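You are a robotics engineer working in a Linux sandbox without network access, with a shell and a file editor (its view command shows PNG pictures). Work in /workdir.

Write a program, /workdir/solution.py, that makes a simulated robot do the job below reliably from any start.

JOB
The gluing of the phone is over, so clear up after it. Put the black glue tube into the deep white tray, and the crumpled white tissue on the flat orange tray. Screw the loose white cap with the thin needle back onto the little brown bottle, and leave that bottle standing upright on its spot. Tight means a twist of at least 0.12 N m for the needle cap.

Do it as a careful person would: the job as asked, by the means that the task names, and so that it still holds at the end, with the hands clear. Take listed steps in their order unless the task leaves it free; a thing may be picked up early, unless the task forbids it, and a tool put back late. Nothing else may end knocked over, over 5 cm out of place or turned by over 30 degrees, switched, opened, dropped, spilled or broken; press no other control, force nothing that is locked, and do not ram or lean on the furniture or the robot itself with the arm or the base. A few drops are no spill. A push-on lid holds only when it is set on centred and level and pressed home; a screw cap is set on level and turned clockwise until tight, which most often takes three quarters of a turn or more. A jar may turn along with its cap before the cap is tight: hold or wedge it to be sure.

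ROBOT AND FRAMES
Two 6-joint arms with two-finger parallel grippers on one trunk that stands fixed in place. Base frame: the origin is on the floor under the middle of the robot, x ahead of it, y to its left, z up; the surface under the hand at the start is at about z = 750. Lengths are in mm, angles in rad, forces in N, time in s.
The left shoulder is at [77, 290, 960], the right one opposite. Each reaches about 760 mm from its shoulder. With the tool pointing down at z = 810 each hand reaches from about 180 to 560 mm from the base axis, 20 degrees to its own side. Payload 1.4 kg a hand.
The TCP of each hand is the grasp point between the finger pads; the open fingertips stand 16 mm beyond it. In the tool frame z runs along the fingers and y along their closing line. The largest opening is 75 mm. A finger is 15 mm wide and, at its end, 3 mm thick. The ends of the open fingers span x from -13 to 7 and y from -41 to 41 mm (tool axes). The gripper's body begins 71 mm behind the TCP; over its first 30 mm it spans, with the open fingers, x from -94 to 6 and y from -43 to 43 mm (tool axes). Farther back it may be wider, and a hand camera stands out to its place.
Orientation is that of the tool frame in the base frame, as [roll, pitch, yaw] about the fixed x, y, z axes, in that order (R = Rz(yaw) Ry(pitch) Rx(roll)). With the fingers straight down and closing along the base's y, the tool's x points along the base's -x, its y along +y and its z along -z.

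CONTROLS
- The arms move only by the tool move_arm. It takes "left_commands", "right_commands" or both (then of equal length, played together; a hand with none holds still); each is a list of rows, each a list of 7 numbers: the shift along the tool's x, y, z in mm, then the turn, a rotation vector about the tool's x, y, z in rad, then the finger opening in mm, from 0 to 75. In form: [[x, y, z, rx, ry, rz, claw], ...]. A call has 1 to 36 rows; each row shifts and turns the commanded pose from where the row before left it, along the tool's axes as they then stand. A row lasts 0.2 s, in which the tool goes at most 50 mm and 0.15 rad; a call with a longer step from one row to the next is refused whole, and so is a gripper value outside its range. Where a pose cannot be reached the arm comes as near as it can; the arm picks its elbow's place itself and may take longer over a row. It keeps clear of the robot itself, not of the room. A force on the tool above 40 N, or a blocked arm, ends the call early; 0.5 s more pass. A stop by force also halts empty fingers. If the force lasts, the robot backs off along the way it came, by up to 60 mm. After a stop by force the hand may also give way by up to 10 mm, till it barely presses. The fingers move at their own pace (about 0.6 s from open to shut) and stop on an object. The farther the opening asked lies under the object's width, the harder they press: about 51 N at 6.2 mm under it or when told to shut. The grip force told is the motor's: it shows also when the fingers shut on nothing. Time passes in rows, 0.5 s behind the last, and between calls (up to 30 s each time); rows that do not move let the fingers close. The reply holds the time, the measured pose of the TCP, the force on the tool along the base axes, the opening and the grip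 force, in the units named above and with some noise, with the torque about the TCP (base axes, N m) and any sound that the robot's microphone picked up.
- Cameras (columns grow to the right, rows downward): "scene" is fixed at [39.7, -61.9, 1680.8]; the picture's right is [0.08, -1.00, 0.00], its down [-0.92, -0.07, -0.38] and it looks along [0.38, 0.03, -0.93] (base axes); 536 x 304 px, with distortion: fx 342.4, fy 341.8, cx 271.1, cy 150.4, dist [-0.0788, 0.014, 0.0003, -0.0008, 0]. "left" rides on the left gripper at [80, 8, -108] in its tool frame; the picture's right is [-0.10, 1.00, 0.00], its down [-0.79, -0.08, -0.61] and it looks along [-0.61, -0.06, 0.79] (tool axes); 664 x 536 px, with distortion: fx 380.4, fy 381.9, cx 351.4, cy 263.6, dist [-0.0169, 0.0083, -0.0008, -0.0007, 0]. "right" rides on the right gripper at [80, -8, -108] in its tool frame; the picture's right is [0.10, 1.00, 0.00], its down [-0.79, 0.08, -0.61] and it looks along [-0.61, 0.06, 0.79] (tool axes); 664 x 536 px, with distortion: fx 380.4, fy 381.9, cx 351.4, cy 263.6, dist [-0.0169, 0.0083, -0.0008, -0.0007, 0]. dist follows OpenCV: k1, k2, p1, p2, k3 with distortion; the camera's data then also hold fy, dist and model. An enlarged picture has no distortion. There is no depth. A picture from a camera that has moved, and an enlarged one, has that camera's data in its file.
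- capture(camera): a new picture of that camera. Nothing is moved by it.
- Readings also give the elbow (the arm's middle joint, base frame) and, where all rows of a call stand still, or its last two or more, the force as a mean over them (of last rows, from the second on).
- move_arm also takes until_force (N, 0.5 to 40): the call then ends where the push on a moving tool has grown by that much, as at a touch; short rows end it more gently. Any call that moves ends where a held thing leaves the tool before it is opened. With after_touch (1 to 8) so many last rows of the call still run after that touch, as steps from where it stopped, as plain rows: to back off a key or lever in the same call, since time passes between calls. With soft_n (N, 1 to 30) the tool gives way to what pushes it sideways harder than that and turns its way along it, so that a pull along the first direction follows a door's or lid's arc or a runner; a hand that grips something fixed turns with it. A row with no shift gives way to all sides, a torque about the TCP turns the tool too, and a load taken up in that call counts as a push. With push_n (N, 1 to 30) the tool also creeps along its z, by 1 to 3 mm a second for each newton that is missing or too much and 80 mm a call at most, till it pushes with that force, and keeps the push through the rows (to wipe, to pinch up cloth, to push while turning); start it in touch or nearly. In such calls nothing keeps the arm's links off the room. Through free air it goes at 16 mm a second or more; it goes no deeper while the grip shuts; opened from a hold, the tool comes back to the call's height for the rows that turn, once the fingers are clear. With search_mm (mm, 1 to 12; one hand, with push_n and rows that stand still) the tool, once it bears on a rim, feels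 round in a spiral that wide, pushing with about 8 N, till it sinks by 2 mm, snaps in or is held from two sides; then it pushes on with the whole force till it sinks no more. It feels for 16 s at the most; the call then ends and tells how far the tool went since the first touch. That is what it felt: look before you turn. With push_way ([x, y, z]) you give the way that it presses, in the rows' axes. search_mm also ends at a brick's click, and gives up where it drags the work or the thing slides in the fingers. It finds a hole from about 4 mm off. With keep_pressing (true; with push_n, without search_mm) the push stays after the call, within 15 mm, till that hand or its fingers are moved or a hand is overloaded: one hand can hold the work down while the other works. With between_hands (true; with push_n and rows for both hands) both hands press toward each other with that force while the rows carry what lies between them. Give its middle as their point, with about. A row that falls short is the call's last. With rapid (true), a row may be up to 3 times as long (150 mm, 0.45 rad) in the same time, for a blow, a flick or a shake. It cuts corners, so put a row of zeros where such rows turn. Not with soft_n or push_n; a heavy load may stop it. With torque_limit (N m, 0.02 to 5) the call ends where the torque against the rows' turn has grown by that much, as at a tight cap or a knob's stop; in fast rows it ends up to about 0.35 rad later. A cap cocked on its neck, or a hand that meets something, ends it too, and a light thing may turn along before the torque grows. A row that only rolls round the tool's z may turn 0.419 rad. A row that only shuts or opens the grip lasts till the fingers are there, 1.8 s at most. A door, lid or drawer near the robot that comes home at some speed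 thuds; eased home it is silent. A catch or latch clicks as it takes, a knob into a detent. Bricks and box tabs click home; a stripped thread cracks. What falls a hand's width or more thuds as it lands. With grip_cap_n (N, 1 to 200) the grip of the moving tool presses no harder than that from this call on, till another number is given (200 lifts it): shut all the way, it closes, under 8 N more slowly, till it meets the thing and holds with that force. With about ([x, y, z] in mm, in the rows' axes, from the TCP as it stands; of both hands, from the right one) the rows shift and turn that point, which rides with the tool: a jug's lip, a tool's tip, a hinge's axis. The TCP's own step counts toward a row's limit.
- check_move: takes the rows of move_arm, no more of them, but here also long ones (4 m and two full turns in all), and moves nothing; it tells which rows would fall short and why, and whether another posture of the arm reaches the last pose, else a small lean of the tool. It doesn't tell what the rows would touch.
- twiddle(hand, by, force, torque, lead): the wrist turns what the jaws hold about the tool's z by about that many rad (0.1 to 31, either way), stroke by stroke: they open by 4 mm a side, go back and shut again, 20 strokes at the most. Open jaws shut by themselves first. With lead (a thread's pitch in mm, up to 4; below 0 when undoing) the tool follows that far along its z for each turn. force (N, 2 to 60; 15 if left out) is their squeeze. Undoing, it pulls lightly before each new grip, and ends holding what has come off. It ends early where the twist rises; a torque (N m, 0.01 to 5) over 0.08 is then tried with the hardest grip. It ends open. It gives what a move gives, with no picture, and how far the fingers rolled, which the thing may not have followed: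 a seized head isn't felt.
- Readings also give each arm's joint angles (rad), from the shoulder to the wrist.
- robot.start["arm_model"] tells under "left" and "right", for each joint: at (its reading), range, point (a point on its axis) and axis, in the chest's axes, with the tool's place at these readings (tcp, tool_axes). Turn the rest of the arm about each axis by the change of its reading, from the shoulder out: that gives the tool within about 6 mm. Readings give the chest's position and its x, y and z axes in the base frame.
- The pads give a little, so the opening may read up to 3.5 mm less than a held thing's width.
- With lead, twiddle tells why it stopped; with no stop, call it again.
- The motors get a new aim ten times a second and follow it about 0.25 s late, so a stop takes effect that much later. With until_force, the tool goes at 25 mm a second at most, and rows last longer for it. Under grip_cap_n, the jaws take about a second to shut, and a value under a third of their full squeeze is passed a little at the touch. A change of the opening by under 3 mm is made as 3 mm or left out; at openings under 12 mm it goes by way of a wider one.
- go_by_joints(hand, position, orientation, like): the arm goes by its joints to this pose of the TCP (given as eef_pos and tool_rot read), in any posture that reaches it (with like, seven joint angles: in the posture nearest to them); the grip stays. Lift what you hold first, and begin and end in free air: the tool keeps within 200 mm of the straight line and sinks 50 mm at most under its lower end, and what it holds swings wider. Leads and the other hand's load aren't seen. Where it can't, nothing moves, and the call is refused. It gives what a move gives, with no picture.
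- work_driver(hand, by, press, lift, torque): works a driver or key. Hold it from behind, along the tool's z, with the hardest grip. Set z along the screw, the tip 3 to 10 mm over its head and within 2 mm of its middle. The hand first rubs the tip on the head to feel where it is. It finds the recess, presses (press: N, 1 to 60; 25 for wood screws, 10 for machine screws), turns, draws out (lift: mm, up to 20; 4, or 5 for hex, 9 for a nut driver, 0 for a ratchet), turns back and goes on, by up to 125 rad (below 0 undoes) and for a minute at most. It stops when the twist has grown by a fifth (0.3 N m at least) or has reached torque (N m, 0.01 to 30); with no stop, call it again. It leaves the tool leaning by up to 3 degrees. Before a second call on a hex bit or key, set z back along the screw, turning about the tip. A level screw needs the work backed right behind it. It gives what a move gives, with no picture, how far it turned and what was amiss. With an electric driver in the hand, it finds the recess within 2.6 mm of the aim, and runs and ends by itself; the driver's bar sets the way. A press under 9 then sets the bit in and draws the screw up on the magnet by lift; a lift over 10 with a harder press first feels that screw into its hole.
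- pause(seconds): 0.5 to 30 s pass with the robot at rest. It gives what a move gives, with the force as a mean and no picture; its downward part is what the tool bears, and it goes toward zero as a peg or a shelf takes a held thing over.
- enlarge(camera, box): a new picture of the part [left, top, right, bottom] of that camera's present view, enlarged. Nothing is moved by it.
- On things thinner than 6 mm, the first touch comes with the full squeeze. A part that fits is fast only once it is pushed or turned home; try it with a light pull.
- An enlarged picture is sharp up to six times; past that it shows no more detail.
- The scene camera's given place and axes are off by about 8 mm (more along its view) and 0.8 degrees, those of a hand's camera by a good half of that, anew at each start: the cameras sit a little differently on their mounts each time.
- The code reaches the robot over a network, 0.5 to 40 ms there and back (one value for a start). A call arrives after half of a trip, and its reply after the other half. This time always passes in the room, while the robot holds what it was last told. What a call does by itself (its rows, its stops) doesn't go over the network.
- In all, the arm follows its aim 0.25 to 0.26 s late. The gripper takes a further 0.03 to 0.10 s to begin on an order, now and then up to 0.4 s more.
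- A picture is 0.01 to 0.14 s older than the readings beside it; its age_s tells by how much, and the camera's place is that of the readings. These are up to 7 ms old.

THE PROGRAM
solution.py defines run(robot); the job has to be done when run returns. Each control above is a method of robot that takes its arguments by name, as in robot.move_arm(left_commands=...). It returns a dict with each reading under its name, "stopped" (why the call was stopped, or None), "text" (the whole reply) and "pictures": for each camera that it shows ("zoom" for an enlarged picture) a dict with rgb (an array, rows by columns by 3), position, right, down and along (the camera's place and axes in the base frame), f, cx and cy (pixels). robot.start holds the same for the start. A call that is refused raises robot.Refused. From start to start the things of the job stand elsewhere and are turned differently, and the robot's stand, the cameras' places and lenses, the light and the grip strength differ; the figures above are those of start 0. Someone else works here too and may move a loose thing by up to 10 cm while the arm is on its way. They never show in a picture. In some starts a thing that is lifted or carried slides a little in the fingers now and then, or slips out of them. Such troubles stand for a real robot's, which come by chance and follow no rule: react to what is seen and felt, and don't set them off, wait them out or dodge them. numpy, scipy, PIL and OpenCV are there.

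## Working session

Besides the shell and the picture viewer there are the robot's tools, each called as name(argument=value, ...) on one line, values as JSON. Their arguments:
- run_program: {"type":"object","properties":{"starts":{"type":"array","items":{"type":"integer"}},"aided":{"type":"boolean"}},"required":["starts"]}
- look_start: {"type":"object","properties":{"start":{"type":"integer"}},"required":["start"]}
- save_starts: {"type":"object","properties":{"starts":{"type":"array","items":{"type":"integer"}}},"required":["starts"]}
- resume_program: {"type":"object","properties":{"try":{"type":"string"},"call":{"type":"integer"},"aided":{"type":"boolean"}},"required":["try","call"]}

Start 0 reads:
t: 0.0
left_eef_pos: [311.0, 126.3, 972.6]
left_tool_rot: [3.14, 0.009, 3.141]
left_ft_force: [0.0, 0.3, -0.9]
left_torque: [0.01, -0.02, -0.01]
left_opening: 74.9
left_gripper_force: 0.2
left_joint angles: [0.534, 0.264, 0.0, 1.555, 1.318, 1.578, 0.536]
left_elbow: [136.0, 255.2, 1214.8]
right_eef_pos: [334.1, -209.0, 972.2]
right_tool_rot: [3.133, 0.002, -3.14]
right_ft_force: [0.1, 0.0, 0.0]
right_torque: [-0.01, 0.01, -0.04]
right_opening: 74.9
right_gripper_force: 0.0
right_joint angles: [0.276, 0.222, 0.0, 1.609, 1.307, 1.562, 0.274]
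right_elbow: [135.1, -279.0, 1218.1]
chest position: [0.2, 0.1, 959.9]
chest axes: [[1.0, 0.0, 0.0], [0.0, 1.0, 0.0], [0.0, 0.0, 1.0]]
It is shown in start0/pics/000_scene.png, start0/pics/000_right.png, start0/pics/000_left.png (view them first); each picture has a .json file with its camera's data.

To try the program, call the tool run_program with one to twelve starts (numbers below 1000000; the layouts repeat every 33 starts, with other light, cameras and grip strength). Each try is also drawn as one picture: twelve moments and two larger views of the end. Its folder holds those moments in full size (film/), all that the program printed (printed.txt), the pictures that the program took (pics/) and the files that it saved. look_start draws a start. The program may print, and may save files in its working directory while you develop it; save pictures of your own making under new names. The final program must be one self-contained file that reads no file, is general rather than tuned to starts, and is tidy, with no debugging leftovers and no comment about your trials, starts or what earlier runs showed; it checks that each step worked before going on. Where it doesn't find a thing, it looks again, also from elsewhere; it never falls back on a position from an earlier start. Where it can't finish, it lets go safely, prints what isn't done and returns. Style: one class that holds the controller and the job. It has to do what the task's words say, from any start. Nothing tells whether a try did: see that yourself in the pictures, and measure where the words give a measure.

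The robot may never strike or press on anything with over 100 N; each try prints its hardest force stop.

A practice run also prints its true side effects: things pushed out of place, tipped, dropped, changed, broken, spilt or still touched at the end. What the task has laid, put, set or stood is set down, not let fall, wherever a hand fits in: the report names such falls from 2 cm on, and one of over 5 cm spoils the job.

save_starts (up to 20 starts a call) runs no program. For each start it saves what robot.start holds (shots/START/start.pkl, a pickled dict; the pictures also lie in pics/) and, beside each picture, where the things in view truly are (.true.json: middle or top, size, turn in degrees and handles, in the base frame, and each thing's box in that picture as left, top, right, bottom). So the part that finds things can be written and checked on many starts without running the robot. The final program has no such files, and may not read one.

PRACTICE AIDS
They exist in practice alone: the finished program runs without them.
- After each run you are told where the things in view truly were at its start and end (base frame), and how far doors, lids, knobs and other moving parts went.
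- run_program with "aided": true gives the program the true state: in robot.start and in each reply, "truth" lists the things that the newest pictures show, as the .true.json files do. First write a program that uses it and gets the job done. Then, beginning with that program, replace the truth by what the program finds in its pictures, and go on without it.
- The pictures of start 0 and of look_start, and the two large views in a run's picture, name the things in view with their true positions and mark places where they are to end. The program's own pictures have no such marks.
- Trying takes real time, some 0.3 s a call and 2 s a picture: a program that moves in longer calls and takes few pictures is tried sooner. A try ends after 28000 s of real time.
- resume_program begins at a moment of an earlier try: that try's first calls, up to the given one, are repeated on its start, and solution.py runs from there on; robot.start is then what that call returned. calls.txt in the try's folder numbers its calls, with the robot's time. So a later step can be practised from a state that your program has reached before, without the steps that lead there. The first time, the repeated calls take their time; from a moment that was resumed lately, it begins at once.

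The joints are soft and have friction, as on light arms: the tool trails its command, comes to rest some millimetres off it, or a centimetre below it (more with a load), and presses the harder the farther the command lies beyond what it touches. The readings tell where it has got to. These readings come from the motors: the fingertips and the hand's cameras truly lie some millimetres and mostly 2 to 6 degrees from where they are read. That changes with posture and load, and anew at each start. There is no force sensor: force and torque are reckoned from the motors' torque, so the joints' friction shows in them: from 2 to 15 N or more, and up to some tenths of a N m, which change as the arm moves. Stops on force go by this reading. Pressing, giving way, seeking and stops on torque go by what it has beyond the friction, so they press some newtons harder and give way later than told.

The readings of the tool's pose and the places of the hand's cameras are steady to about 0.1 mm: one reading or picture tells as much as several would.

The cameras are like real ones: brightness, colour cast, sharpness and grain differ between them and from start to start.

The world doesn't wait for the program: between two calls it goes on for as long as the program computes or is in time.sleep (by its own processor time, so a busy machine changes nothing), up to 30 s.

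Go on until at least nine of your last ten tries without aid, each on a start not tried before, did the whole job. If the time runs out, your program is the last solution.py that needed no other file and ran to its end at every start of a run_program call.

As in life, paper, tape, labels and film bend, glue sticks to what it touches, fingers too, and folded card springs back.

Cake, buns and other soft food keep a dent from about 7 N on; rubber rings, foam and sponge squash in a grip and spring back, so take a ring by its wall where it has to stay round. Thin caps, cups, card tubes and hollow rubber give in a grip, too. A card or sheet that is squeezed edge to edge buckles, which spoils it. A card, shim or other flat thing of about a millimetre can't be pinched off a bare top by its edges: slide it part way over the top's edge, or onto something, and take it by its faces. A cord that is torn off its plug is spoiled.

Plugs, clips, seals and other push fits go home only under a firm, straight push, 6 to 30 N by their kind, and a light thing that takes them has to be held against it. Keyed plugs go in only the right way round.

```bash
cd /workdir; ls -laR . | head -50; cat start0/pics/*.json; python3 -c "import cv2, scipy, numpy; print(cv2.__version__, scipy.__version__, numpy.__version__)"; nproc; free -g
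```

```text
.:
total 16
drwxr-xr-x  4 agent agent 4096 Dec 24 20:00 .
drwxr-xr-x 22 root  root  4096 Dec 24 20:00 ..
drwxr-xr-x  2 agent agent 4096 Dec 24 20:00 pics
drwxr-xr-x  3 agent agent 4096 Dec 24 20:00 start0

./pics:
total 8
drwxr-xr-x 2 agent agent 4096 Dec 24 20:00 .
drwxr-xr-x 4 agent agent 4096 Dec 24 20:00 ..

./start0:
total 12
drwxr-xr-x 3 agent agent 4096 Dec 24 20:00 .
drwxr-xr-x 4 agent agent 4096 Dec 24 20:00 ..
drwxr-xr-x 2 agent agent 4096 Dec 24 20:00 pics

./start0/pics:
total 1252
drwxr-xr-x 2 agent agent   4096 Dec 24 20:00 .
drwxr-xr-x 3 agent agent   4096 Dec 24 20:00 ..
-rw-r--r-- 1 agent agent    277 Jan  1  1970 000_left.json
-rw-r--r-- 1 agent agent 510134 Jan  1  1970 000_left.png
-rw-r--r-- 1 agent agent    276 Jan  1  1970 000_right.json
-rw-r--r-- 1 agent agent 498236 Jan  1  1970 000_right.png
-rw-r--r-- 1 agent agent    272 Jan  1  1970 000_scene.json
-rw-r--r-- 1 agent agent 245957 Jan  1  1970 000_scene.png
{"position": [230.2, 133.9, 1079.6], "right": [0.0964, 0.9953, 0.0038], "down": [0.7813, -0.0781, 0.6193], "along": [0.6168, -0.0568, -0.7851], "f": 380.4, "cx": 351.4, "cy": 263.6, "fy": 381.9, "dist": [-0.0169, 0.0083, -0.0008, -0.0007, 0], "model": "radial", "age_s": 0.051}{"position": [254.4, -218.7, 1080.0], "right": [-0.0996, 0.995, 0.0089], "down": [0.7852, 0.0731, 0.6149], "along": [0.6111, 0.0683, -0.7886], "f": 380.4, "cx": 351.4, "cy": 263.6, "fy": 381.9, "dist": [-0.0169, 0.0083, -0.0008, -0.0007, 0], "model": "radial", "age_s": 0.027}{"position": [39.7, -61.9, 1680.8], "right": [0.0768, -0.9971, 0.0], "down": [-0.9234, -0.0711, -0.3771], "along": [0.376, 0.0289, -0.9262], "f": 342.4, "cx": 271.1, "cy": 150.4, "fy": 341.8, "dist": [-0.0788, 0.014, 0.0003, -0.0008, 0], "model": "radial", "age_s": 0.027}4.12.0 1.16.1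 2.3.5
2
               total        used        free      shared  buff/cache   available
Mem:               3           0           3           0           0           3
Swap:              0           0           0
```

View /workdir/start0/pics/000_scene.png

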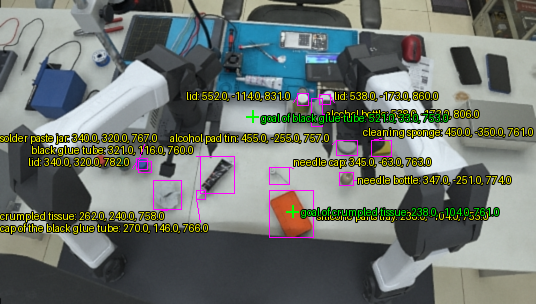

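View /workdir/start0/pics/000_right.png

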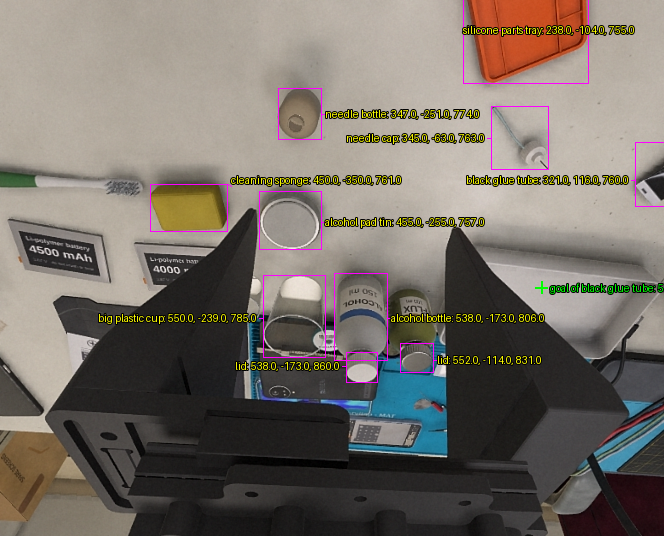

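View /workdir/start0/pics/000_left.png

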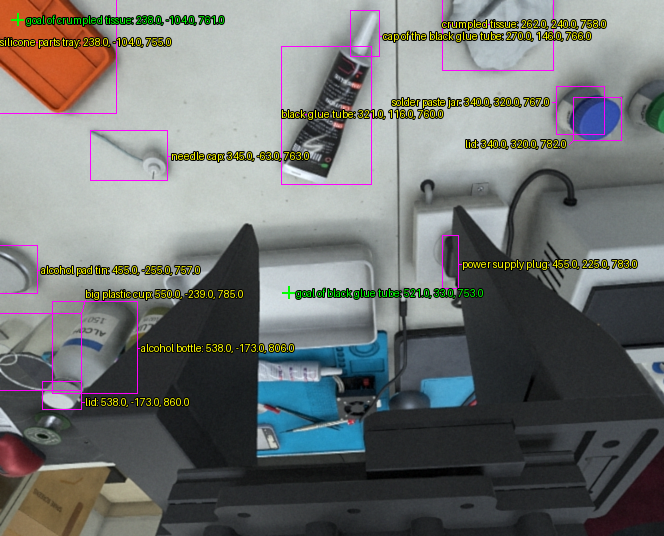

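save_starts(starts=[0,1,2,3,4,5,6,7,8,9,10,11,12,13,14,15,16,17,18,19])

```text
shots/0: start.pkl, pics/000_scene.true.json, pics/000_right.true.json, pics/000_left.true.json
shots/1: start.pkl, pics/000_scene.true.json, pics/000_right.true.json, pics/000_left.true.json
shots/2: start.pkl, pics/000_scene.true.json, pics/000_right.true.json, pics/000_left.true.json
shots/3: start.pkl, pics/000_scene.true.json, pics/000_right.true.json, pics/000_left.true.json
shots/4: start.pkl, pics/000_scene.true.json, pics/000_right.true.json, pics/000_left.true.json
shots/5: start.pkl, pics/000_scene.true.json, pics/000_right.true.json, pics/000_left.true.json
shots/6: start.pkl, pics/000_scene.true.json, pics/000_right.true.json, pics/000_left.true.json
shots/7: start.pkl, pics/000_scene.true.json, pics/000_right.true.json, pics/000_left.true.json
shots/8: start.pkl, pics/000_scene.true.json, pics/000_right.true.json, pics/000_left.true.json
shots/9: start.pkl, pics/000_scene.true.json, pics/000_right.true.json, pics/000_left.true.json
shots/10: start.pkl, pics/000_scene.true.json, pics/000_right.true.json, pics/000_left.true.json
shots/11: start.pkl, pics/000_scene.true.json, pics/000_right.true.json, pics/000_left.true.json
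shots/12: start.pkl, pics/000_scene.true.json, pics/000_right.true.json, pics/000_left.true.json
shots/13: start.pkl, pics/000_scene.true.json, pics/000_right.true.json, pics/000_left.true.json
shots/14: start.pkl, pics/000_scene.true.json, pics/000_right.true.json, pics/000_left.true.json
shots/15: start.pkl, pics/000_scene.true.json, pics/000_right.true.json, pics/000_left.true.json
shots/16: start.pkl, pics/000_scene.true.json, pics/000_right.true.json, pics/000_left.true.json
shots/17: start.pkl, pics/000_scene.true.json, pics/000_right.true.json, pics/000_left.true.json
shots/18: start.pkl, pics/000_scene.true.json, pics/000_right.true.json, pics/000_left.true.json
shots/19: start.pkl, pics/000_scene.true.json, pics/000_right.true.json, pics/000_left.true.json
```

```bash
cd /workdir; ls -R shots/0; cat shots/0/pics/000_scene.true.json; echo; python3 -c "
import pickle
d=pickle.load(open('shots/0/start.pkl','rb'))
for k,v in d.items():
    if k=='pictures':
        for c,p in v.items(): print(c,{a:(b if a!='rgb' else b.shape) for a,b in p.items()})
    else: print(k,repr(v))
"
```

```text
shots/0:
pics
start.pkl

shots/0/pics:
000_left.json
000_left.png
000_left.true.json
000_right.json
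000_right.png
000_right.true.json
000_scene.json
000_scene.png
000_scene.true.json
{"time_s": 0.0, "things": [{"name": "black glue tube", "centre": [321.0, 116.0, 760.0], "size": [26.0, 39.0, 139.0], "yaw": -154.0, "tilt": 84, "foot_top_z": [737.0, 783.0], "box": [200, 156, 234, 193]}, {"name": "white tray", "top": [521.0, 33.0, 753.0], "size": [200.0, 112.0], "yaw": 90.0}, {"name": "crumpled tissue", "centre": [262.0, 240.0, 758.0], "corners": [[229.0, 237.0, 758.0], [243.0, 208.0, 758.0], [302.0, 246.0, 758.0], [270.0, 279.0, 756.0]], "top_z": 770.0, "box": [153, 180, 181, 209]}, {"name": "silicone parts tray", "centre": [238.0, -104.0, 755.0], "size": [118.0, 76.0, 11.0], "yaw": 30.0, "tilt": 0, "foot_top_z": [750.0, 761.0], "box": [269, 190, 313, 237]}, {"name": "needle bottle", "centre": [347.0, -251.0, 774.0], "size": [31.0, 31.0, 49.0], "yaw": 59.0, "tilt": 0, "foot_top_z": [750.0, 799.0], "box": [339, 172, 353, 185]}, {"name": "cap of the black glue tube", "centre": [270.0, 146.0, 766.0], "size": [14.0, 12.0, 27.0], "yaw": -154.0, "tilt": 84, "foot_top_z": [757.0, 775.0], "box": [196, 190, 205, 199]}, {"name": "lid", "centre": [538.0, -173.0, 860.0], "size": [28.0, 28.0, 13.0], "yaw": -90.0, "tilt": 0, "foot_top_z": [853.0, 866.0], "box": [319, 94, 330, 104]}, {"name": "power supply plug", "centre": [455.0, 225.0, 783.0], "size": [34.0, 38.0, 43.0], "yaw": 90.0, "tilt": 0, "foot_top_z": [761.0, 804.0]}, {"name": "alcohol pad tin", "centre": [455.0, -255.0, 757.0], "size": [60.0, 60.0, 15.0], "yaw": 90.0, "tilt": 0, "foot_top_z": [750.0, 765.0], "box": [336, 140, 357, 155]}, {"name": "needle cap", "centre": [345.0, -63.0, 763.0], "size": [53.0, 40.0, 49.0], "yaw": 93.0, "tilt": 18, "foot_top_z": [730.0, 797.0], "box": [269, 167, 289, 184]}, {"name": "lid", "centre":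 [340.0, 320.0, 782.0], "size": [30.0, 30.0, 11.0], "yaw": 90.0, "tilt": 0, "foot_top_z": [776.0, 787.0], "box": [136, 158, 147, 169]}, {"name": "alcohol bottle", "centre": [538.0, -173.0, 806.0], "size": [52.0, 52.0, 113.0], "yaw": -90.0, "tilt": 0, "foot_top_z": [750.0, 863.0], "box": [311, 98, 322, 126]}, {"name": "lid", "centre": [552.0, -114.0, 831.0], "size": [32.0, 32.0, 11.0], "yaw": -90.0, "tilt": 0, "foot_top_z": [825.0, 836.0], "box": [297, 93, 308, 105]}, {"name": "cleaning sponge", "centre": [450.0, -350.0, 761.0], "corners": [[427.0, -325.0, 766.0], [437.0, -381.0, 764.0], [473.0, -375.0, 764.0], [463.0, -319.0, 766.0]], "top_z": 772.0, "box": [371, 140, 391, 156]}, {"name": "solder paste jar", "centre": [340.0, 320.0, 767.0], "size": [36.0, 36.0, 34.0], "yaw": 90.0, "tilt": 0, "foot_top_z": [750.0, 784.0], "box": [138, 161, 151, 172]}, {"name": "big plastic cup", "centre": [550.0, -239.0, 785.0], "size": [62.0, 59.0, 70.0], "yaw": 90.0, "tilt": 0, "foot_top_z": [750.0, 820.0]}]}
stopped None
text 't: 0.0\nleft_eef_pos: [311.0, 126.3, 972.6]\nleft_tool_rot: [3.14, 0.009, 3.141]\nleft_ft_force: [0.0, 0.3, -0.9]\nleft_torque: [0.01, -0.02, -0.01]\nleft_opening: 74.9\nleft_gripper_force: 0.2\nleft_joint angles: [0.534, 0.264, 0.0, 1.555, 1.318, 1.578, 0.536]\nleft_elbow: [136.0, 255.2, 1214.8]\nright_eef_pos: [334.1, -209.0, 972.2]\nright_tool_rot: [3.133, 0.002, -3.14]\nright_ft_force: [0.1, 0.0, 0.0]\nright_torque: [-0.01, 0.01, -0.04]\nright_opening: 74.9\nright_gripper_force: 0.0\nright_joint angles: [0.276, 0.222, 0.0, 1.609, 1.307, 1.562, 0.274]\nright_elbow: [135.1, -279.0, 1218.1]\nchest position: [0.2, 0.1, 959.9]\nchest axes: [[1.0, 0.0, 0.0], [0.0, 1.0, 0.0], [0.0, 0.0, 1.0]]'
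t 0.0
left_eef_pos [311.0, 126.3, 972.6]
left_tool_rot [3.14, 0.009, 3.141]
left_ft_force [0.0, 0.3, -0.9]
left_torque [0.01, -0.02, -0.01]
left_opening 74.9
left_gripper_force 0.2
left_joint angles [0.534, 0.264, 0.0, 1.555, 1.318, 1.578, 0.536]
left_elbow [136.0, 255.2, 1214.8]
right_eef_pos [334.1, -209.0, 972.2]
right_tool_rot [3.133, 0.002, -3.14]
right_ft_force [0.1, 0.0, 0.0]
right_torque [-0.01, 0.01, -0.04]
right_opening 74.9
right_gripper_force 0.0
right_joint angles [0.276, 0.222, 0.0, 1.609, 1.307, 1.562, 0.274]
right_elbow [135.1, -279.0, 1218.1]
chest position [0.2, 0.1, 959.9]
chest axes [[1.0, 0.0, 0.0], [0.0, 1.0, 0.0], [0.0, 0.0, 1.0]]
scene {'position': array([  39.7,  -61.9, 1680.8]), 'right': array([ 0.0768, -0.9971,  0.    ]), 'down': array([-0.9234, -0.0711, -0.3771]), 'along': array([ 0.376 ,  0.0289, -0.9262]), 'f': 342.4, 'cx': 271.1, 'cy': 150.4, 'fy': 341.8, 'dist': array([-0.0788,  0.014 ,  0.0003, -0.0008,  0.    ]), 'model': 'radial', 'age_s': 0.027, 'rgb': (304, 536, 3)}
right {'position': array([ 254.4, -218.7, 1080. ]), 'right': array([-0.0996,  0.995 ,  0.0089]), 'down': array([0.7852, 0.0731, 0.6149]), 'along': array([ 0.6111,  0.0683, -0.7886]), 'f': 380.4, 'cx': 351.4, 'cy': 263.6, 'fy': 381.9, 'dist': array([-0.0169,  0.0083, -0.0008, -0.0007,  0.    ]), 'model': 'radial', 'age_s': 0.027, 'rgb': (536, 664, 3)}
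left {'position': array([ 230.2,  133.9, 1079.6]), 'right': array([0.0964, 0.9953, 0.0038]), 'down': array([ 0.7813, -0.0781,  0.6193]), 'along': array([ 0.6168, -0.0568, -0.7851]), 'f': 380.4, 'cx': 351.4, 'cy': 263.6, 'fy': 381.9, 'dist': array([-0.0169,  0.0083, -0.0008, -0.0007,  0.    ]), 'model': 'radial', 'age_s': 0.051, 'rgb': (536, 664, 3)}
arm_model {'left': {'at': [0.53477, 0.2632, 0.0, 1.55439, 1.3179, 1.5769, 0.53547], 'range': [[-2.58309, 3.01942], [-1.53589, 2.05949], [0.0, 0.0], [0.03491, 3.05433], [-1.53589, 1.53589], [0.03491, 3.10669], [-2.05949, 2.05949]], 'point': [[60.0, 300.0, -40.9], [77.2, 289.8, 0.0], [77.2, 289.8, 0.0], [136.3, 254.8, 254.9], [353.3, 126.2, 253.2], [387.7, 105.9, 179.5], [354.0, 126.1, 143.9]], 'axis': [[0.0, 0.0, -1.0], [0.5097, 0.8604, 0.0], [0.0, 0.0, 0.0], [0.5097, 0.8604, 0.0], [0.5097, 0.8604, 0.0], [0.8603, -0.5097, 0.006], [-0.0083, -0.0023, 1.0]], 'slides': [False, False, False, False, False, False, False], 'tcp': [311.1, 126.4, 12.6], 'tool_axes': [[-1.0, -0.0007, -0.0083], [-0.0007, 1.0, 0.0023], [0.0083, 0.0023, -1.0]]}, 'right': {'at': [0.27506, 0.22096, 0.0, 1.60919, 1.30795, 1.56294, 0.27332], 'range': [[-2.58309, 3.01942], [-1.53589, 2.05949], [0.0, 0.0], [0.03491, 3.05433], [-1.53589, 1.53589], [0.03491, 3.10669], [-2.05949, 2.05949]], 'point': [[60.0, -300.0, -40.9], [79.2, -294.5, 0.0], [79.2, -294.5, 0.0], [134.9, -278.8, 257.6], [377.6, -210.3, 252.8], [415.9, -199.5, 178.9], [377.9, -210.0, 143.5]], 'axis': [[0.0, 0.0, 1.0], [-0.2717, 0.9624, 0.0], [0.0, 0.0, 0.0], [-0.2717, 0.9624, 0.0], [-0.2717, 0.9624, 0.0], [-0.9624, -0.2717, -0.0035], [0.0012, 0.0085, -1.0]], 'slides': [False, False, False, False, False, False, False], 'tcp': [334.1, -208.9, 12.4], 'tool_axes': [[-1.0, -0.0018, -0.0012], [-0.0018, 1.0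, 0.0085], [0.0012, 0.0085, -1.0]]}}
```

save_starts(starts=[20,21,22,23,24,25,26,27,28,29,30,31,32])

```text
shots/20: start.pkl, pics/000_scene.true.json, pics/000_right.true.json, pics/000_left.true.json
shots/21: start.pkl, pics/000_scene.true.json, pics/000_right.true.json, pics/000_left.true.json
shots/22: start.pkl, pics/000_scene.true.json, pics/000_right.true.json, pics/000_left.true.json
shots/23: start.pkl, pics/000_scene.true.json, pics/000_right.true.json, pics/000_left.true.json
shots/24: start.pkl, pics/000_scene.true.json, pics/000_right.true.json, pics/000_left.true.json
shots/25: start.pkl, pics/000_scene.true.json, pics/000_right.true.json, pics/000_left.true.json
shots/26: start.pkl, pics/000_scene.true.json, pics/000_right.true.json, pics/000_left.true.json
shots/27: start.pkl, pics/000_scene.true.json, pics/000_right.true.json, pics/000_left.true.json
shots/28: start.pkl, pics/000_scene.true.json, pics/000_right.true.json, pics/000_left.true.json
shots/29: start.pkl, pics/000_scene.true.json, pics/000_right.true.json, pics/000_left.true.json
shots/30: start.pkl, pics/000_scene.true.json, pics/000_right.true.json, pics/000_left.true.json
shots/31: start.pkl, pics/000_scene.true.json, pics/000_right.true.json, pics/000_left.true.json
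shots/32: start.pkl, pics/000_scene.true.json, pics/000_right.true.json, pics/000_left.true.json
```

```bash
cd /workdir; python3 -c "
import json,pickle,glob
for s in range(20):
    th={}
    for c in ['scene','left','right']:
        for t in json.load(open(f'shots/{s}/pics/000_{c}.true.json'))['things']:
            if t['name']!='lid': th[t['name']]=t
    d=pickle.load(open(f'shots/{s}/start.pkl','rb'))
    print('START',s,d['left_eef_pos'],d['right_eef_pos'],d['chest position'],d['pictures']['scene']['position'])
    for n in ['black glue tube','white tray','crumpled tissue','silicone parts tray','needle bottle','needle cap']:
        t=th.get(n)
        if t: print('   ',n,{k:v for k,v in t.items() if k not in('name','box','corners')})
        else: print('   ',n,None)
    print('    others',[(n,t.get('centre')) for n,t in th.items() if n not in ['black glue tube','white tray','crumpled tissue','silicone parts tray','needle bottle','needle cap','cap of the black glue tube']])
"
```

```text
START 0 [311.0, 126.3, 972.6] [334.1, -209.0, 972.2] [0.2, 0.1, 959.9] [  39.7  -61.9 1680.8]
    black glue tube {'centre': [321.0, 116.0, 760.0], 'size': [26.0, 39.0, 139.0], 'yaw': -154.0, 'tilt': 84, 'foot_top_z': [737.0, 783.0]}
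    white tray {'top': [521.0, 33.0, 753.0], 'size': [200.0, 112.0], 'yaw': 90.0}
    crumpled tissue {'centre': [262.0, 240.0, 758.0], 'top_z': 770.0}
    silicone parts tray {'centre': [238.0, -104.0, 755.0], 'size': [118.0, 76.0, 11.0], 'yaw': 30.0, 'tilt': 0, 'foot_top_z': [750.0, 761.0]}
    needle bottle {'centre': [347.0, -251.0, 774.0], 'size': [31.0, 31.0, 49.0], 'yaw': 59.0, 'tilt': 0, 'foot_top_z': [750.0, 799.0]}
    needle cap {'centre': [345.0, -63.0, 763.0], 'size': [53.0, 40.0, 49.0], 'yaw': 93.0, 'tilt': 18, 'foot_top_z': [730.0, 797.0]}
    others [('power supply plug', [455.0, 225.0, 783.0]), ('alcohol pad tin', [455.0, -255.0, 757.0]), ('alcohol bottle', [538.0, -173.0, 806.0]), ('cleaning sponge', [450.0, -350.0, 761.0]), ('solder paste jar', [340.0, 320.0, 767.0]), ('big plastic cup', [550.0, -239.0, 785.0])]
START 1 [312.7, 122.3, 972.4] [298.3, -149.4, 972.0] [-0.0, 0.1, 960.0] [2.0000e-01 5.4500e+01 1.6932e+03]
    black glue tube {'centre': [321.0, 116.0, 760.0], 'size': [26.0, 39.0, 139.0], 'yaw': -154.0, 'tilt': 84, 'foot_top_z': [737.0, 783.0]}
    white tray {'centre': [521.0, 33.0, 766.0], 'size': [215.0, 125.0, 32.0], 'yaw': 90.0, 'tilt': 0, 'foot_top_z': [750.0, 782.0]}
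    crumpled tissue {'centre': [262.0, 240.0, 758.0], 'top_z': 770.0}
    silicone parts tray {'centre': [214.0, -76.0, 755.0], 'size': [118.0, 76.0, 11.0], 'yaw': 171.0, 'tilt': 0, 'foot_top_z': [750.0, 761.0]}
    needle bottle {'centre': [343.0, -160.0, 774.0], 'size': [31.0, 31.0, 49.0], 'yaw': 62.0, 'tilt': 0, 'foot_top_z': [750.0, 799.0]}
    needle cap {'centre': [345.0, -63.0, 763.0], 'size': [53.0, 40.0, 49.0], 'yaw': 93.0, 'tilt': 18, 'foot_top_z': [730.0, 797.0]}
    others [('power supply plug', [455.0, 225.0, 783.0]), ('alcohol pad tin', [455.0, -255.0, 757.0]), ('solder paste jar', [340.0, 320.0, 767.0]), ('alcohol bottle', [538.0, -173.0, 806.0]), ('power supply mains cord', [481.0, 271.0, 763.0])]
START 2 [287.4, 422.4, 971.4] [356.6, -217.6, 972.5] [-0.0, 0.0, 959.9] [ 136.2  122.2 1747.5]
    black glue tube {'centre': [321.0, 66.0, 760.0], 'size': [26.0, 39.0, 139.0], 'yaw': -154.0, 'tilt': 84, 'foot_top_z': [737.0, 783.0]}
    white tray {'top': [521.0, -17.0, 753.0], 'size': [200.0, 112.0], 'yaw': 90.0}
    crumpled tissue {'centre': [262.0, 190.0, 758.0], 'top_z': 770.0}
    silicone parts tray {'centre': [246.0, -201.0, 755.0], 'size': [118.0, 76.0, 11.0], 'yaw': -117.0, 'tilt': 0, 'foot_top_z': [750.0, 761.0]}
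    needle bottle {'centre': [398.0, -204.0, 774.0], 'size': [31.0, 31.0, 49.0], 'yaw': -90.0, 'tilt': 0, 'foot_top_z': [750.0, 799.0]}
    needle cap {'centre': [345.0, -113.0, 763.0], 'size': [53.0, 40.0, 49.0], 'yaw': 93.0, 'tilt': 18, 'foot_top_z': [730.0, 797.0]}
    others [('tip cleaner jar', [340.0, 390.0, 767.0]), ('solder mask jar', [340.0, 330.0, 767.0]), ('alcohol pad tin', [455.0, -305.0, 757.0]), ('alcohol bottle', [538.0, -223.0, 806.0]), ('solder station plug', [470.0, 455.0, 783.0])]
START 3 [299.6, 150.5, 999.1] [319.1, -99.3, 973.5] [0.0, -0.1, 960.0] [ 525.3 -340.3 2059. ]
    black glue tube {'centre': [592.0, 137.0, 760.0], 'size': [26.0, 39.0, 139.0], 'yaw': 161.0, 'tilt': 84, 'foot_top_z': [737.0, 783.0]}
    white tray {'top': [654.0, -38.0, 753.0], 'size': [200.0, 112.0], 'yaw': -139.0}
    crumpled tissue {'centre': [638.0, 267.0, 758.0], 'top_z': 770.0}
    silicone parts tray {'centre': [442.0, 196.0, 755.0], 'size': [118.0, 76.0, 11.0], 'yaw': 65.0, 'tilt': 0, 'foot_top_z': [750.0, 761.0]}
    needle bottle {'centre': [337.0, -150.0, 774.0], 'size': [31.0, 31.0, 49.0], 'yaw': -89.0, 'tilt': 0, 'foot_top_z': [750.0, 799.0]}
    needle cap {'centre': [482.0, -6.0, 763.0], 'size': [53.0, 40.0, 49.0], 'yaw': 48.0, 'tilt': 18, 'foot_top_z': [730.0, 797.0]}
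    others [('alcohol pad tin', [424.0, -219.0, 757.0]), ('cleaning sponge', [353.0, -283.0, 761.0]), ('alcohol bottle', [541.0, -220.0, 806.0]), ('big plastic cup', [503.0, -275.0, 785.0]), ('small plastic cup', [458.0, -317.0, 770.0]), ('flux bottle', [593.0, -188.0, 791.0]), ('spare battery', [399.0, -357.0, 752.0])]
START 4 [258.8, 93.0, 998.0] [365.2, -206.6, 972.3] [0.0, 0.1, 960.0] [  82.  -153.1 2051.8]
    black glue tube {'centre': [321.0, 66.0, 760.0], 'size': [26.0, 39.0, 139.0], 'yaw': -154.0, 'tilt': 84, 'foot_top_z': [737.0, 783.0]}
    white tray {'top': [521.0, -17.0, 753.0], 'size': [200.0, 112.0], 'yaw': 90.0}
    crumpled tissue {'centre': [262.0, 190.0, 758.0], 'top_z': 770.0}
    silicone parts tray {'centre': [247.0, -123.0, 755.0], 'size': [118.0, 76.0, 11.0], 'yaw': -74.0, 'tilt': 0, 'foot_top_z': [750.0, 761.0]}
    needle bottle {'centre': [341.0, -183.0, 774.0], 'size': [31.0, 31.0, 49.0], 'yaw': -114.0, 'tilt': 0, 'foot_top_z': [750.0, 799.0]}
    needle cap {'centre': [345.0, -113.0, 763.0], 'size': [53.0, 40.0, 49.0], 'yaw': 93.0, 'tilt': 18, 'foot_top_z': [730.0, 797.0]}
    others [('alcohol bottle', [538.0, -223.0, 806.0]), ('alcohol pad tin', [455.0, -305.0, 757.0]), ('flux bottle', [552.0, -164.0, 791.0]), ('big plastic cup', [550.0, -289.0, 785.0]), ('power supply plug', [455.0, 175.0, 783.0]), ('solder paste jar', [340.0, 270.0, 767.0])]
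START 5 [282.3, 177.5, 1013.7] [300.9, -138.7, 1020.0] [-0.0, -0.1, 959.9] [ 562.9 -108.8 1713.1]
    black glue tube {'centre': [592.0, 137.0, 760.0], 'size': [26.0, 39.0, 139.0], 'yaw': 161.0, 'tilt': 84, 'foot_top_z': [737.0, 783.0]}
    white tray {'top': [675.0, -62.0, 753.0], 'size': [200.0, 112.0], 'yaw': 45.0}
    crumpled tissue {'centre': [638.0, 267.0, 758.0], 'top_z': 770.0}
    silicone parts tray {'centre': [397.0, 155.0, 755.0], 'size': [118.0, 76.0, 11.0], 'yaw': 53.0, 'tilt': 0, 'foot_top_z': [750.0, 761.0]}
    needle bottle {'centre': [405.0, -115.0, 774.0], 'size': [31.0, 31.0, 49.0], 'yaw': 105.0, 'tilt': 0, 'foot_top_z': [750.0, 799.0]}
    needle cap {'centre': [482.0, -6.0, 763.0], 'size': [53.0, 40.0, 49.0], 'yaw': 48.0, 'tilt': 18, 'foot_top_z': [730.0, 797.0]}
    others [('alcohol pad tin', [424.0, -219.0, 757.0]), ('cleaning sponge', [353.0, -283.0, 761.0]), ('alcohol bottle', [541.0, -220.0, 806.0]), ('big plastic cup', [503.0, -275.0, 785.0]), ('small plastic cup', [458.0, -317.0, 770.0]), ('spare battery', [399.0, -357.0, 752.0]), ('toothbrush', [251.0, -378.0, 758.0]), ('flux bottle', [593.0, -188.0, 791.0])]
START 6 [249.0, 107.5, 1021.1] [295.0, -155.6, 1005.2] [0.1, 0.1, 960.0] [ 561.1   91.8 1675.6]
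    black glue tube {'centre': [321.0, 116.0, 760.0], 'size': [26.0, 39.0, 139.0], 'yaw': -154.0, 'tilt': 84, 'foot_top_z': [737.0, 783.0]}
    white tray {'top': [521.0, 33.0, 753.0], 'size': [200.0, 112.0], 'yaw': 90.0}
    crumpled tissue {'centre': [262.0, 240.0, 758.0], 'top_z': 770.0}
    silicone parts tray {'centre': [221.0, -124.0, 755.0], 'size': [118.0, 76.0, 11.0], 'yaw': 159.0, 'tilt': 0, 'foot_top_z': [750.0, 761.0]}
    needle bottle {'centre': [359.0, -195.0, 774.0], 'size': [31.0, 31.0, 49.0], 'yaw': -25.0, 'tilt': 0, 'foot_top_z': [750.0, 799.0]}
    needle cap {'centre': [345.0, -63.0, 763.0], 'size': [53.0, 40.0, 49.0], 'yaw': 93.0, 'tilt': 18, 'foot_top_z': [730.0, 797.0]}
    others [('alcohol pad tin', [455.0, -255.0, 757.0]), ('alcohol bottle', [538.0, -173.0, 806.0]), ('power supply plug', [455.0, 225.0, 783.0]), ('solder paste jar', [340.0, 320.0, 767.0]), ('flux bottle', [552.0, -114.0, 791.0]), ('cleaning sponge', [450.0, -350.0, 761.0])]
START 7 [316.6, 109.4, 972.9] [337.2, -205.3, 972.7] [-0.1, 0.1, 960.1] [  65.5 -131.1 1695.1]
    black glue tube {'centre': [321.0, 116.0, 760.0], 'size': [26.0, 39.0, 139.0], 'yaw': -154.0, 'tilt': 84, 'foot_top_z': [737.0, 783.0]}
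    white tray {'top': [521.0, 33.0, 753.0], 'size': [200.0, 112.0], 'yaw': 90.0}
    crumpled tissue {'centre': [262.0, 240.0, 758.0], 'top_z': 770.0}
    silicone parts tray {'centre': [216.0, -92.0, 755.0], 'size': [118.0, 76.0, 11.0], 'yaw': 170.0, 'tilt': 0, 'foot_top_z': [750.0, 761.0]}
    needle bottle {'centre': [403.0, -183.0, 774.0], 'size': [31.0, 31.0, 49.0], 'yaw': -121.0, 'tilt': 0, 'foot_top_z': [750.0, 799.0]}
    needle cap {'centre': [345.0, -63.0, 763.0], 'size': [53.0, 40.0, 49.0], 'yaw': 93.0, 'tilt': 18, 'foot_top_z': [730.0, 797.0]}
    others [('alcohol pad tin', [455.0, -255.0, 757.0]), ('power supply plug', [455.0, 225.0, 783.0]), ('alcohol bottle', [538.0, -173.0, 806.0]), ('cleaning sponge', [450.0, -350.0, 761.0]), ('big plastic cup', [550.0, -239.0, 785.0]), ('solder paste jar', [340.0, 320.0, 767.0])]
START 8 [285.8, 423.8, 969.8] [335.9, -207.1, 973.5] [-0.1, 0.1, 960.0] [ 512.7  212.9 1733.3]
    black glue tube {'centre': [371.0, 66.0, 760.0], 'size': [26.0, 39.0, 139.0], 'yaw': -154.0, 'tilt': 84, 'foot_top_z': [737.0, 783.0]}
    white tray {'top': [554.0, 0.0, 753.0], 'size': [200.0, 112.0], 'yaw': 85.0}
    crumpled tissue {'centre': [312.0, 190.0, 758.0], 'top_z': 770.0}
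    silicone parts tray {'centre': [268.0, -106.0, 755.0], 'size': [118.0, 76.0, 11.0], 'yaw': 115.0, 'tilt': 0, 'foot_top_z': [750.0, 761.0]}
    needle bottle {'centre': [413.0, -270.0, 774.0], 'size': [31.0, 31.0, 49.0], 'yaw': -70.0, 'tilt': 0, 'foot_top_z': [750.0, 799.0]}
    needle cap {'centre': [395.0, -113.0, 763.0], 'size': [53.0, 40.0, 49.0], 'yaw': 93.0, 'tilt': 18, 'foot_top_z': [730.0, 797.0]}
    others [('tip cleaner jar', [390.0, 390.0, 767.0]), ('solder mask jar', [390.0, 330.0, 767.0]), ('solder paste jar', [390.0, 270.0, 767.0]), ('alcohol pad tin', [505.0, -305.0, 757.0]), ('solder station plug', [520.0, 455.0, 783.0])]
START 9 [294.5, 155.5, 972.6] [319.2, -94.8, 973.0] [-0.1, 0.1, 959.8] [  30.6 -120.3 1659.6]
    black glue tube {'centre': [321.0, 166.0, 760.0], 'size': [26.0, 39.0, 139.0], 'yaw': -154.0, 'tilt': 84, 'foot_top_z': [737.0, 783.0]}
    white tray {'top': [521.0, 83.0, 753.0], 'size': [200.0, 112.0], 'yaw': 90.0}
    crumpled tissue {'centre': [262.0, 290.0, 758.0], 'top_z': 770.0}
    silicone parts tray {'centre': [239.0, -16.0, 755.0], 'size': [118.0, 76.0, 11.0], 'yaw': 15.0, 'tilt': 0, 'foot_top_z': [750.0, 761.0]}
    needle bottle {'centre': [392.0, -113.0, 774.0], 'size': [31.0, 31.0, 49.0], 'yaw': 102.0, 'tilt': 0, 'foot_top_z': [750.0, 799.0]}
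    needle cap {'centre': [345.0, -13.0, 763.0], 'size': [53.0, 40.0, 49.0], 'yaw': 93.0, 'tilt': 18, 'foot_top_z': [730.0, 797.0]}
    others [('power supply plug', [455.0, 275.0, 783.0]), ('alcohol pad tin', [455.0, -205.0, 757.0]), ('alcohol bottle', [538.0, -123.0, 806.0]), ('solder paste jar', [340.0, 370.0, 767.0]), ('flux bottle', [552.0, -64.0, 791.0]), ('big plastic cup', [550.0, -189.0, 785.0])]
START 10 [304.7, 132.8, 973.9] [316.0, -104.9, 973.5] [0.1, 0.1, 959.8] [  40.6  -42.1 1694.4]
    black glue tube {'centre': [321.0, 116.0, 760.0], 'size': [26.0, 39.0, 139.0], 'yaw': -154.0, 'tilt': 84, 'foot_top_z': [737.0, 783.0]}
    white tray {'top': [515.0, 52.0, 753.0], 'size': [200.0, 112.0], 'yaw': -90.0}
    crumpled tissue {'centre': [262.0, 240.0, 758.0], 'top_z': 770.0}
    silicone parts tray {'centre': [217.0, -22.0, 755.0], 'size': [118.0, 76.0, 11.0], 'yaw': -79.0, 'tilt': 0, 'foot_top_z': [750.0, 761.0]}
    needle bottle {'centre': [378.0, -182.0, 774.0], 'size': [31.0, 31.0, 49.0], 'yaw': 32.0, 'tilt': 0, 'foot_top_z': [750.0, 799.0]}
    needle cap {'centre': [345.0, -63.0, 763.0], 'size': [53.0, 40.0, 49.0], 'yaw': 93.0, 'tilt': 18, 'foot_top_z': [730.0, 797.0]}
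    others [('power supply plug', [455.0, 225.0, 783.0]), ('solder paste jar', [340.0, 320.0, 767.0]), ('alcohol bottle', [538.0, -173.0, 806.0]), ('alcohol pad tin', [455.0, -255.0, 757.0]), ('flux bottle', [552.0, -114.0, 791.0]), ('power supply mains cord', [481.0, 270.0, 763.0])]
START 11 [314.1, 108.1, 974.0] [291.7, -161.6, 1013.3] [0.0, -0.0, 959.8] [  56.4 -183.8 1656.8]
    black glue tube {'centre': [321.0, 116.0, 760.0], 'size': [26.0, 39.0, 139.0], 'yaw': -154.0, 'tilt': 84, 'foot_top_z': [737.0, 783.0]}
    white tray {'centre': [497.0, 38.0, 766.0], 'size': [215.0, 125.0, 32.0], 'yaw': -93.0, 'tilt': 0, 'foot_top_z': [750.0, 782.0]}
    crumpled tissue {'centre': [262.0, 240.0, 758.0], 'top_z': 770.0}
    silicone parts tray {'centre': [247.0, -14.0, 755.0], 'size': [118.0, 76.0, 11.0], 'yaw': -89.0, 'tilt': 0, 'foot_top_z': [750.0, 761.0]}
    needle bottle {'centre': [318.0, -214.0, 774.0], 'size': [31.0, 31.0, 49.0], 'yaw': -35.0, 'tilt': 0, 'foot_top_z': [750.0, 799.0]}
    needle cap {'centre': [345.0, -63.0, 763.0], 'size': [53.0, 40.0, 49.0], 'yaw': 93.0, 'tilt': 18, 'foot_top_z': [730.0, 797.0]}
    others [('power supply plug', [455.0, 225.0, 783.0]), ('solder paste jar', [340.0, 320.0, 767.0]), ('power supply mains cord', [481.0, 270.0, 763.0]), ('alcohol pad tin', [455.0, -255.0, 757.0]), ('alcohol bottle', [538.0, -173.0, 806.0])]
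START 12 [310.1, 124.6, 996.2] [288.4, -165.9, 995.2] [-0.0, 0.0, 960.0] [ 177.   -82.1 1722.4]
    black glue tube {'centre': [321.0, 116.0, 760.0], 'size': [26.0, 39.0, 139.0], 'yaw': -154.0, 'tilt': 84, 'foot_top_z': [737.0, 783.0]}
    white tray {'top': [521.0, 33.0, 753.0], 'size': [200.0, 112.0], 'yaw': 90.0}
    crumpled tissue {'centre': [262.0, 240.0, 758.0], 'top_z': 770.0}
    silicone parts tray {'centre': [220.0, -74.0, 755.0], 'size': [118.0, 76.0, 11.0], 'yaw': -138.0, 'tilt': 0, 'foot_top_z': [750.0, 761.0]}
    needle bottle {'centre': [270.0, -188.0, 774.0], 'size': [31.0, 31.0, 49.0], 'yaw': 50.0, 'tilt': 0, 'foot_top_z': [750.0, 799.0]}
    needle cap {'centre': [345.0, -63.0, 763.0], 'size': [53.0, 40.0, 49.0], 'yaw': 93.0, 'tilt': 18, 'foot_top_z': [730.0, 797.0]}
    others [('power supply plug', [455.0, 225.0, 783.0]), ('solder paste jar', [340.0, 320.0, 767.0]), ('alcohol pad tin', [455.0, -255.0, 757.0]), ('power supply mains cord', [481.0, 270.0, 763.0]), ('alcohol bottle', [538.0, -173.0, 806.0])]
START 13 [293.9, 160.6, 973.3] [318.2, -98.4, 973.5] [0.1, -0.1, 959.8] [ 698.7  -69.  1691.5]
    black glue tube {'centre': [592.0, 137.0, 760.0], 'size': [26.0, 39.0, 139.0], 'yaw': 161.0, 'tilt': 84, 'foot_top_z': [737.0, 783.0]}
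    white tray {'top': [653.0, -34.0, 753.0], 'size': [200.0, 112.0], 'yaw': 42.0}
    crumpled tissue {'centre': [638.0, 267.0, 758.0], 'top_z': 770.0}
    silicone parts tray {'centre': [371.0, 114.0, 755.0], 'size': [118.0, 76.0, 11.0], 'yaw': -70.0, 'tilt': 0, 'foot_top_z': [750.0, 761.0]}
    needle bottle {'centre': [372.0, -120.0, 774.0], 'size': [31.0, 31.0, 49.0], 'yaw': -56.0, 'tilt': 0, 'foot_top_z': [750.0, 799.0]}
    needle cap {'centre': [482.0, -6.0, 763.0], 'size': [53.0, 40.0, 49.0], 'yaw': 48.0, 'tilt': 18, 'foot_top_z': [730.0, 797.0]}
    others [('alcohol pad tin', [424.0, -219.0, 757.0]), ('cleaning sponge', [353.0, -283.0, 761.0]), ('alcohol bottle', [541.0, -220.0, 806.0]), ('big plastic cup', [503.0, -275.0, 785.0]), ('small plastic cup', [458.0, -317.0, 770.0]), ('flux bottle', [593.0, -188.0, 791.0]), ('spare battery', [399.0, -357.0, 752.0])]
START 14 [297.7, 150.0, 972.4] [254.1, -94.1, 1018.4] [-0.1, -0.0, 960.1] [ 314.6 -313.7 2074.6]
    black glue tube {'centre': [321.0, 116.0, 760.0], 'size': [26.0, 39.0, 139.0], 'yaw': -154.0, 'tilt': 84, 'foot_top_z': [737.0, 783.0]}
    white tray {'centre': [521.0, 33.0, 766.0], 'size': [215.0, 125.0, 32.0], 'yaw': 90.0, 'tilt': 0, 'foot_top_z': [750.0, 782.0]}
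    crumpled tissue {'centre': [262.0, 240.0, 758.0], 'top_z': 770.0}
    silicone parts tray {'centre': [253.0, -156.0, 755.0], 'size': [118.0, 76.0, 11.0], 'yaw': 7.0, 'tilt': 0, 'foot_top_z': [750.0, 761.0]}
    needle bottle {'centre': [409.0, 1.0, 774.0], 'size': [31.0, 31.0, 49.0], 'yaw': -96.0, 'tilt': 0, 'foot_top_z': [750.0, 799.0]}
    needle cap {'centre': [345.0, -63.0, 763.0], 'size': [53.0, 40.0, 49.0], 'yaw': 93.0, 'tilt': 18, 'foot_top_z': [730.0, 797.0]}
    others [('power supply plug', [455.0, 225.0, 783.0]), ('solder paste jar', [340.0, 320.0, 767.0]), ('power supply mains cord', [481.0, 270.0, 763.0]), ('solder mask jar', [340.0, 380.0, 767.0]), ('test lead end', [549.0, 174.0, 754.0]), ('bench power supply', [487.0, 368.0, 803.0])]
START 15 [277.2, 436.0, 970.1] [296.5, -153.5, 972.4] [-0.1, 0.0, 960.1] [ -34.7  -16.4 2079.4]
    black glue tube {'centre': [321.0, 116.0, 760.0], 'size': [26.0, 39.0, 139.0], 'yaw': -154.0, 'tilt': 84, 'foot_top_z': [737.0, 783.0]}
    white tray {'top': [521.0, 33.0, 753.0], 'size': [200.0, 112.0], 'yaw': 90.0}
    crumpled tissue {'centre': [262.0, 240.0, 758.0], 'top_z': 770.0}
    silicone parts tray {'centre': [186.0, -142.0, 755.0], 'size': [118.0, 76.0, 11.0], 'yaw': 38.0, 'tilt': 0, 'foot_top_z': [750.0, 761.0]}
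    needle bottle {'centre': [294.0, -232.0, 774.0], 'size': [31.0, 31.0, 49.0], 'yaw': -129.0, 'tilt': 0, 'foot_top_z': [750.0, 799.0]}
    needle cap {'centre': [345.0, -63.0, 763.0], 'size': [53.0, 40.0, 49.0], 'yaw': 93.0, 'tilt': 18, 'foot_top_z': [730.0, 797.0]}
    others [('tip cleaner jar', [340.0, 440.0, 767.0]), ('solder mask jar', [340.0, 380.0, 767.0]), ('solder paste jar', [340.0, 320.0, 767.0]), ('solder station plug', [470.0, 505.0, 783.0]), ('bench power supply', [487.0, 368.0, 803.0]), ('alcohol pad tin', [455.0, -255.0, 757.0])]
START 16 [312.2, 113.7, 995.6] [313.0, -115.4, 973.0] [-0.2, -0.0, 959.8] [  47.3   16.5 1686.3]
    black glue tube {'centre': [321.0, 116.0, 760.0], 'size': [26.0, 39.0, 139.0], 'yaw': -154.0, 'tilt': 84, 'foot_top_z': [737.0, 783.0]}
    white tray {'top': [521.0, 33.0, 753.0], 'size': [200.0, 112.0], 'yaw': 90.0}
    crumpled tissue {'centre': [262.0, 240.0, 758.0], 'top_z': 770.0}
    silicone parts tray {'centre': [250.0, -50.0, 755.0], 'size': [118.0, 76.0, 11.0], 'yaw': -55.0, 'tilt': 0, 'foot_top_z': [750.0, 761.0]}
    needle bottle {'centre': [285.0, -171.0, 774.0], 'size': [31.0, 31.0, 49.0], 'yaw': -108.0, 'tilt': 0, 'foot_top_z': [750.0, 799.0]}
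    needle cap {'centre': [345.0, -63.0, 763.0], 'size': [53.0, 40.0, 49.0], 'yaw': 93.0, 'tilt': 18, 'foot_top_z': [730.0, 797.0]}
    others [('power supply plug', [455.0, 225.0, 783.0]), ('alcohol bottle', [538.0, -173.0, 806.0]), ('alcohol pad tin', [455.0, -255.0, 757.0]), ('flux bottle', [552.0, -114.0, 791.0]), ('solder paste jar', [340.0, 320.0, 767.0]), ('big plastic cup', [550.0, -239.0, 785.0])]
START 17 [319.6, 102.8, 972.8] [294.9, -155.4, 992.8] [-0.1, -0.0, 960.0] [  98.2  -45.3 1712.1]
    black glue tube {'centre': [321.0, 116.0, 760.0], 'size': [26.0, 39.0, 139.0], 'yaw': -154.0, 'tilt': 84, 'foot_top_z': [737.0, 783.0]}
    white tray {'centre': [521.0, 33.0, 766.0], 'size': [215.0, 125.0, 32.0], 'yaw': 90.0, 'tilt': 0, 'foot_top_z': [750.0, 782.0]}
    crumpled tissue {'centre': [262.0, 240.0, 758.0], 'top_z': 770.0}
    silicone parts tray {'centre': [225.0, -111.0, 755.0], 'size': [118.0, 76.0, 11.0], 'yaw': 125.0, 'tilt': 0, 'foot_top_z': [750.0, 761.0]}
    needle bottle {'centre': [364.0, -144.0, 774.0], 'size': [31.0, 31.0, 49.0], 'yaw': 59.0, 'tilt': 0, 'foot_top_z': [750.0, 799.0]}
    needle cap {'centre': [345.0, -63.0, 763.0], 'size': [53.0, 40.0, 49.0], 'yaw': 93.0, 'tilt': 18, 'foot_top_z': [730.0, 797.0]}
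    others [('power supply plug', [455.0, 225.0, 783.0]), ('solder paste jar', [340.0, 320.0, 767.0]), ('alcohol pad tin', [455.0, -255.0, 757.0]), ('power supply mains cord', [481.0, 270.0, 763.0]), ('alcohol bottle', [538.0, -173.0, 806.0])]
START 18 [265.0, 70.1, 972.5] [297.3, -151.6, 972.9] [0.0, -0.1, 959.9] [ 581.7   50.4 2042.2]
    black glue tube {'centre': [321.0, 116.0, 760.0], 'size': [26.0, 39.0, 139.0], 'yaw': -154.0, 'tilt': 84, 'foot_top_z': [737.0, 783.0]}
    white tray {'top': [521.0, 33.0, 753.0], 'size': [200.0, 112.0], 'yaw': 90.0}
    crumpled tissue {'centre': [262.0, 240.0, 758.0], 'top_z': 770.0}
    silicone parts tray {'centre': [218.0, -124.0, 755.0], 'size': [118.0, 76.0, 11.0], 'yaw': 134.0, 'tilt': 0, 'foot_top_z': [750.0, 761.0]}
    needle bottle {'centre': [407.0, -189.0, 774.0], 'size': [31.0, 31.0, 49.0], 'yaw': -124.0, 'tilt': 0, 'foot_top_z': [750.0, 799.0]}
    needle cap {'centre': [345.0, -63.0, 763.0], 'size': [53.0, 40.0, 49.0], 'yaw': 93.0, 'tilt': 18, 'foot_top_z': [730.0, 797.0]}
    others [('alcohol pad tin', [455.0, -255.0, 757.0]), ('alcohol bottle', [538.0, -173.0, 806.0]), ('power supply plug', [455.0, 225.0, 783.0]), ('flux bottle', [552.0, -114.0, 791.0]), ('cleaning sponge', [450.0, -350.0, 761.0]), ('big plastic cup', [550.0, -239.0, 785.0])]
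START 19 [298.5, 146.6, 973.1] [311.6, -120.5, 973.8] [-0.1, 0.1, 960.0] [ 642.6  103.  2032.4]
    black glue tube {'centre': [371.0, 116.0, 760.0], 'size': [26.0, 39.0, 139.0], 'yaw': -154.0, 'tilt': 84, 'foot_top_z': [737.0, 783.0]}
    white tray {'top': [556.0, 54.0, 753.0], 'size': [200.0, 112.0], 'yaw': 97.0}
    crumpled tissue {'centre': [312.0, 240.0, 758.0], 'top_z': 770.0}
    silicone parts tray {'centre': [265.0, -85.0, 755.0], 'size': [118.0, 76.0, 11.0], 'yaw': 116.0, 'tilt': 0, 'foot_top_z': [750.0, 761.0]}
    needle bottle {'centre': [440.0, -193.0, 774.0], 'size': [31.0, 31.0, 49.0], 'yaw': 42.0, 'tilt': 0, 'foot_top_z': [750.0, 799.0]}
    needle cap {'centre': [395.0, -63.0, 763.0], 'size': [53.0, 40.0, 49.0], 'yaw': 93.0, 'tilt': 18, 'foot_top_z': [730.0, 797.0]}
    others [('power supply plug', [505.0, 225.0, 783.0]), ('solder paste jar', [390.0, 320.0, 767.0]), ('alcohol pad tin', [505.0, -255.0, 757.0]), ('alcohol bottle', [588.0, -173.0, 806.0]), ('solder mask jar', [390.0, 380.0, 767.0])]
```

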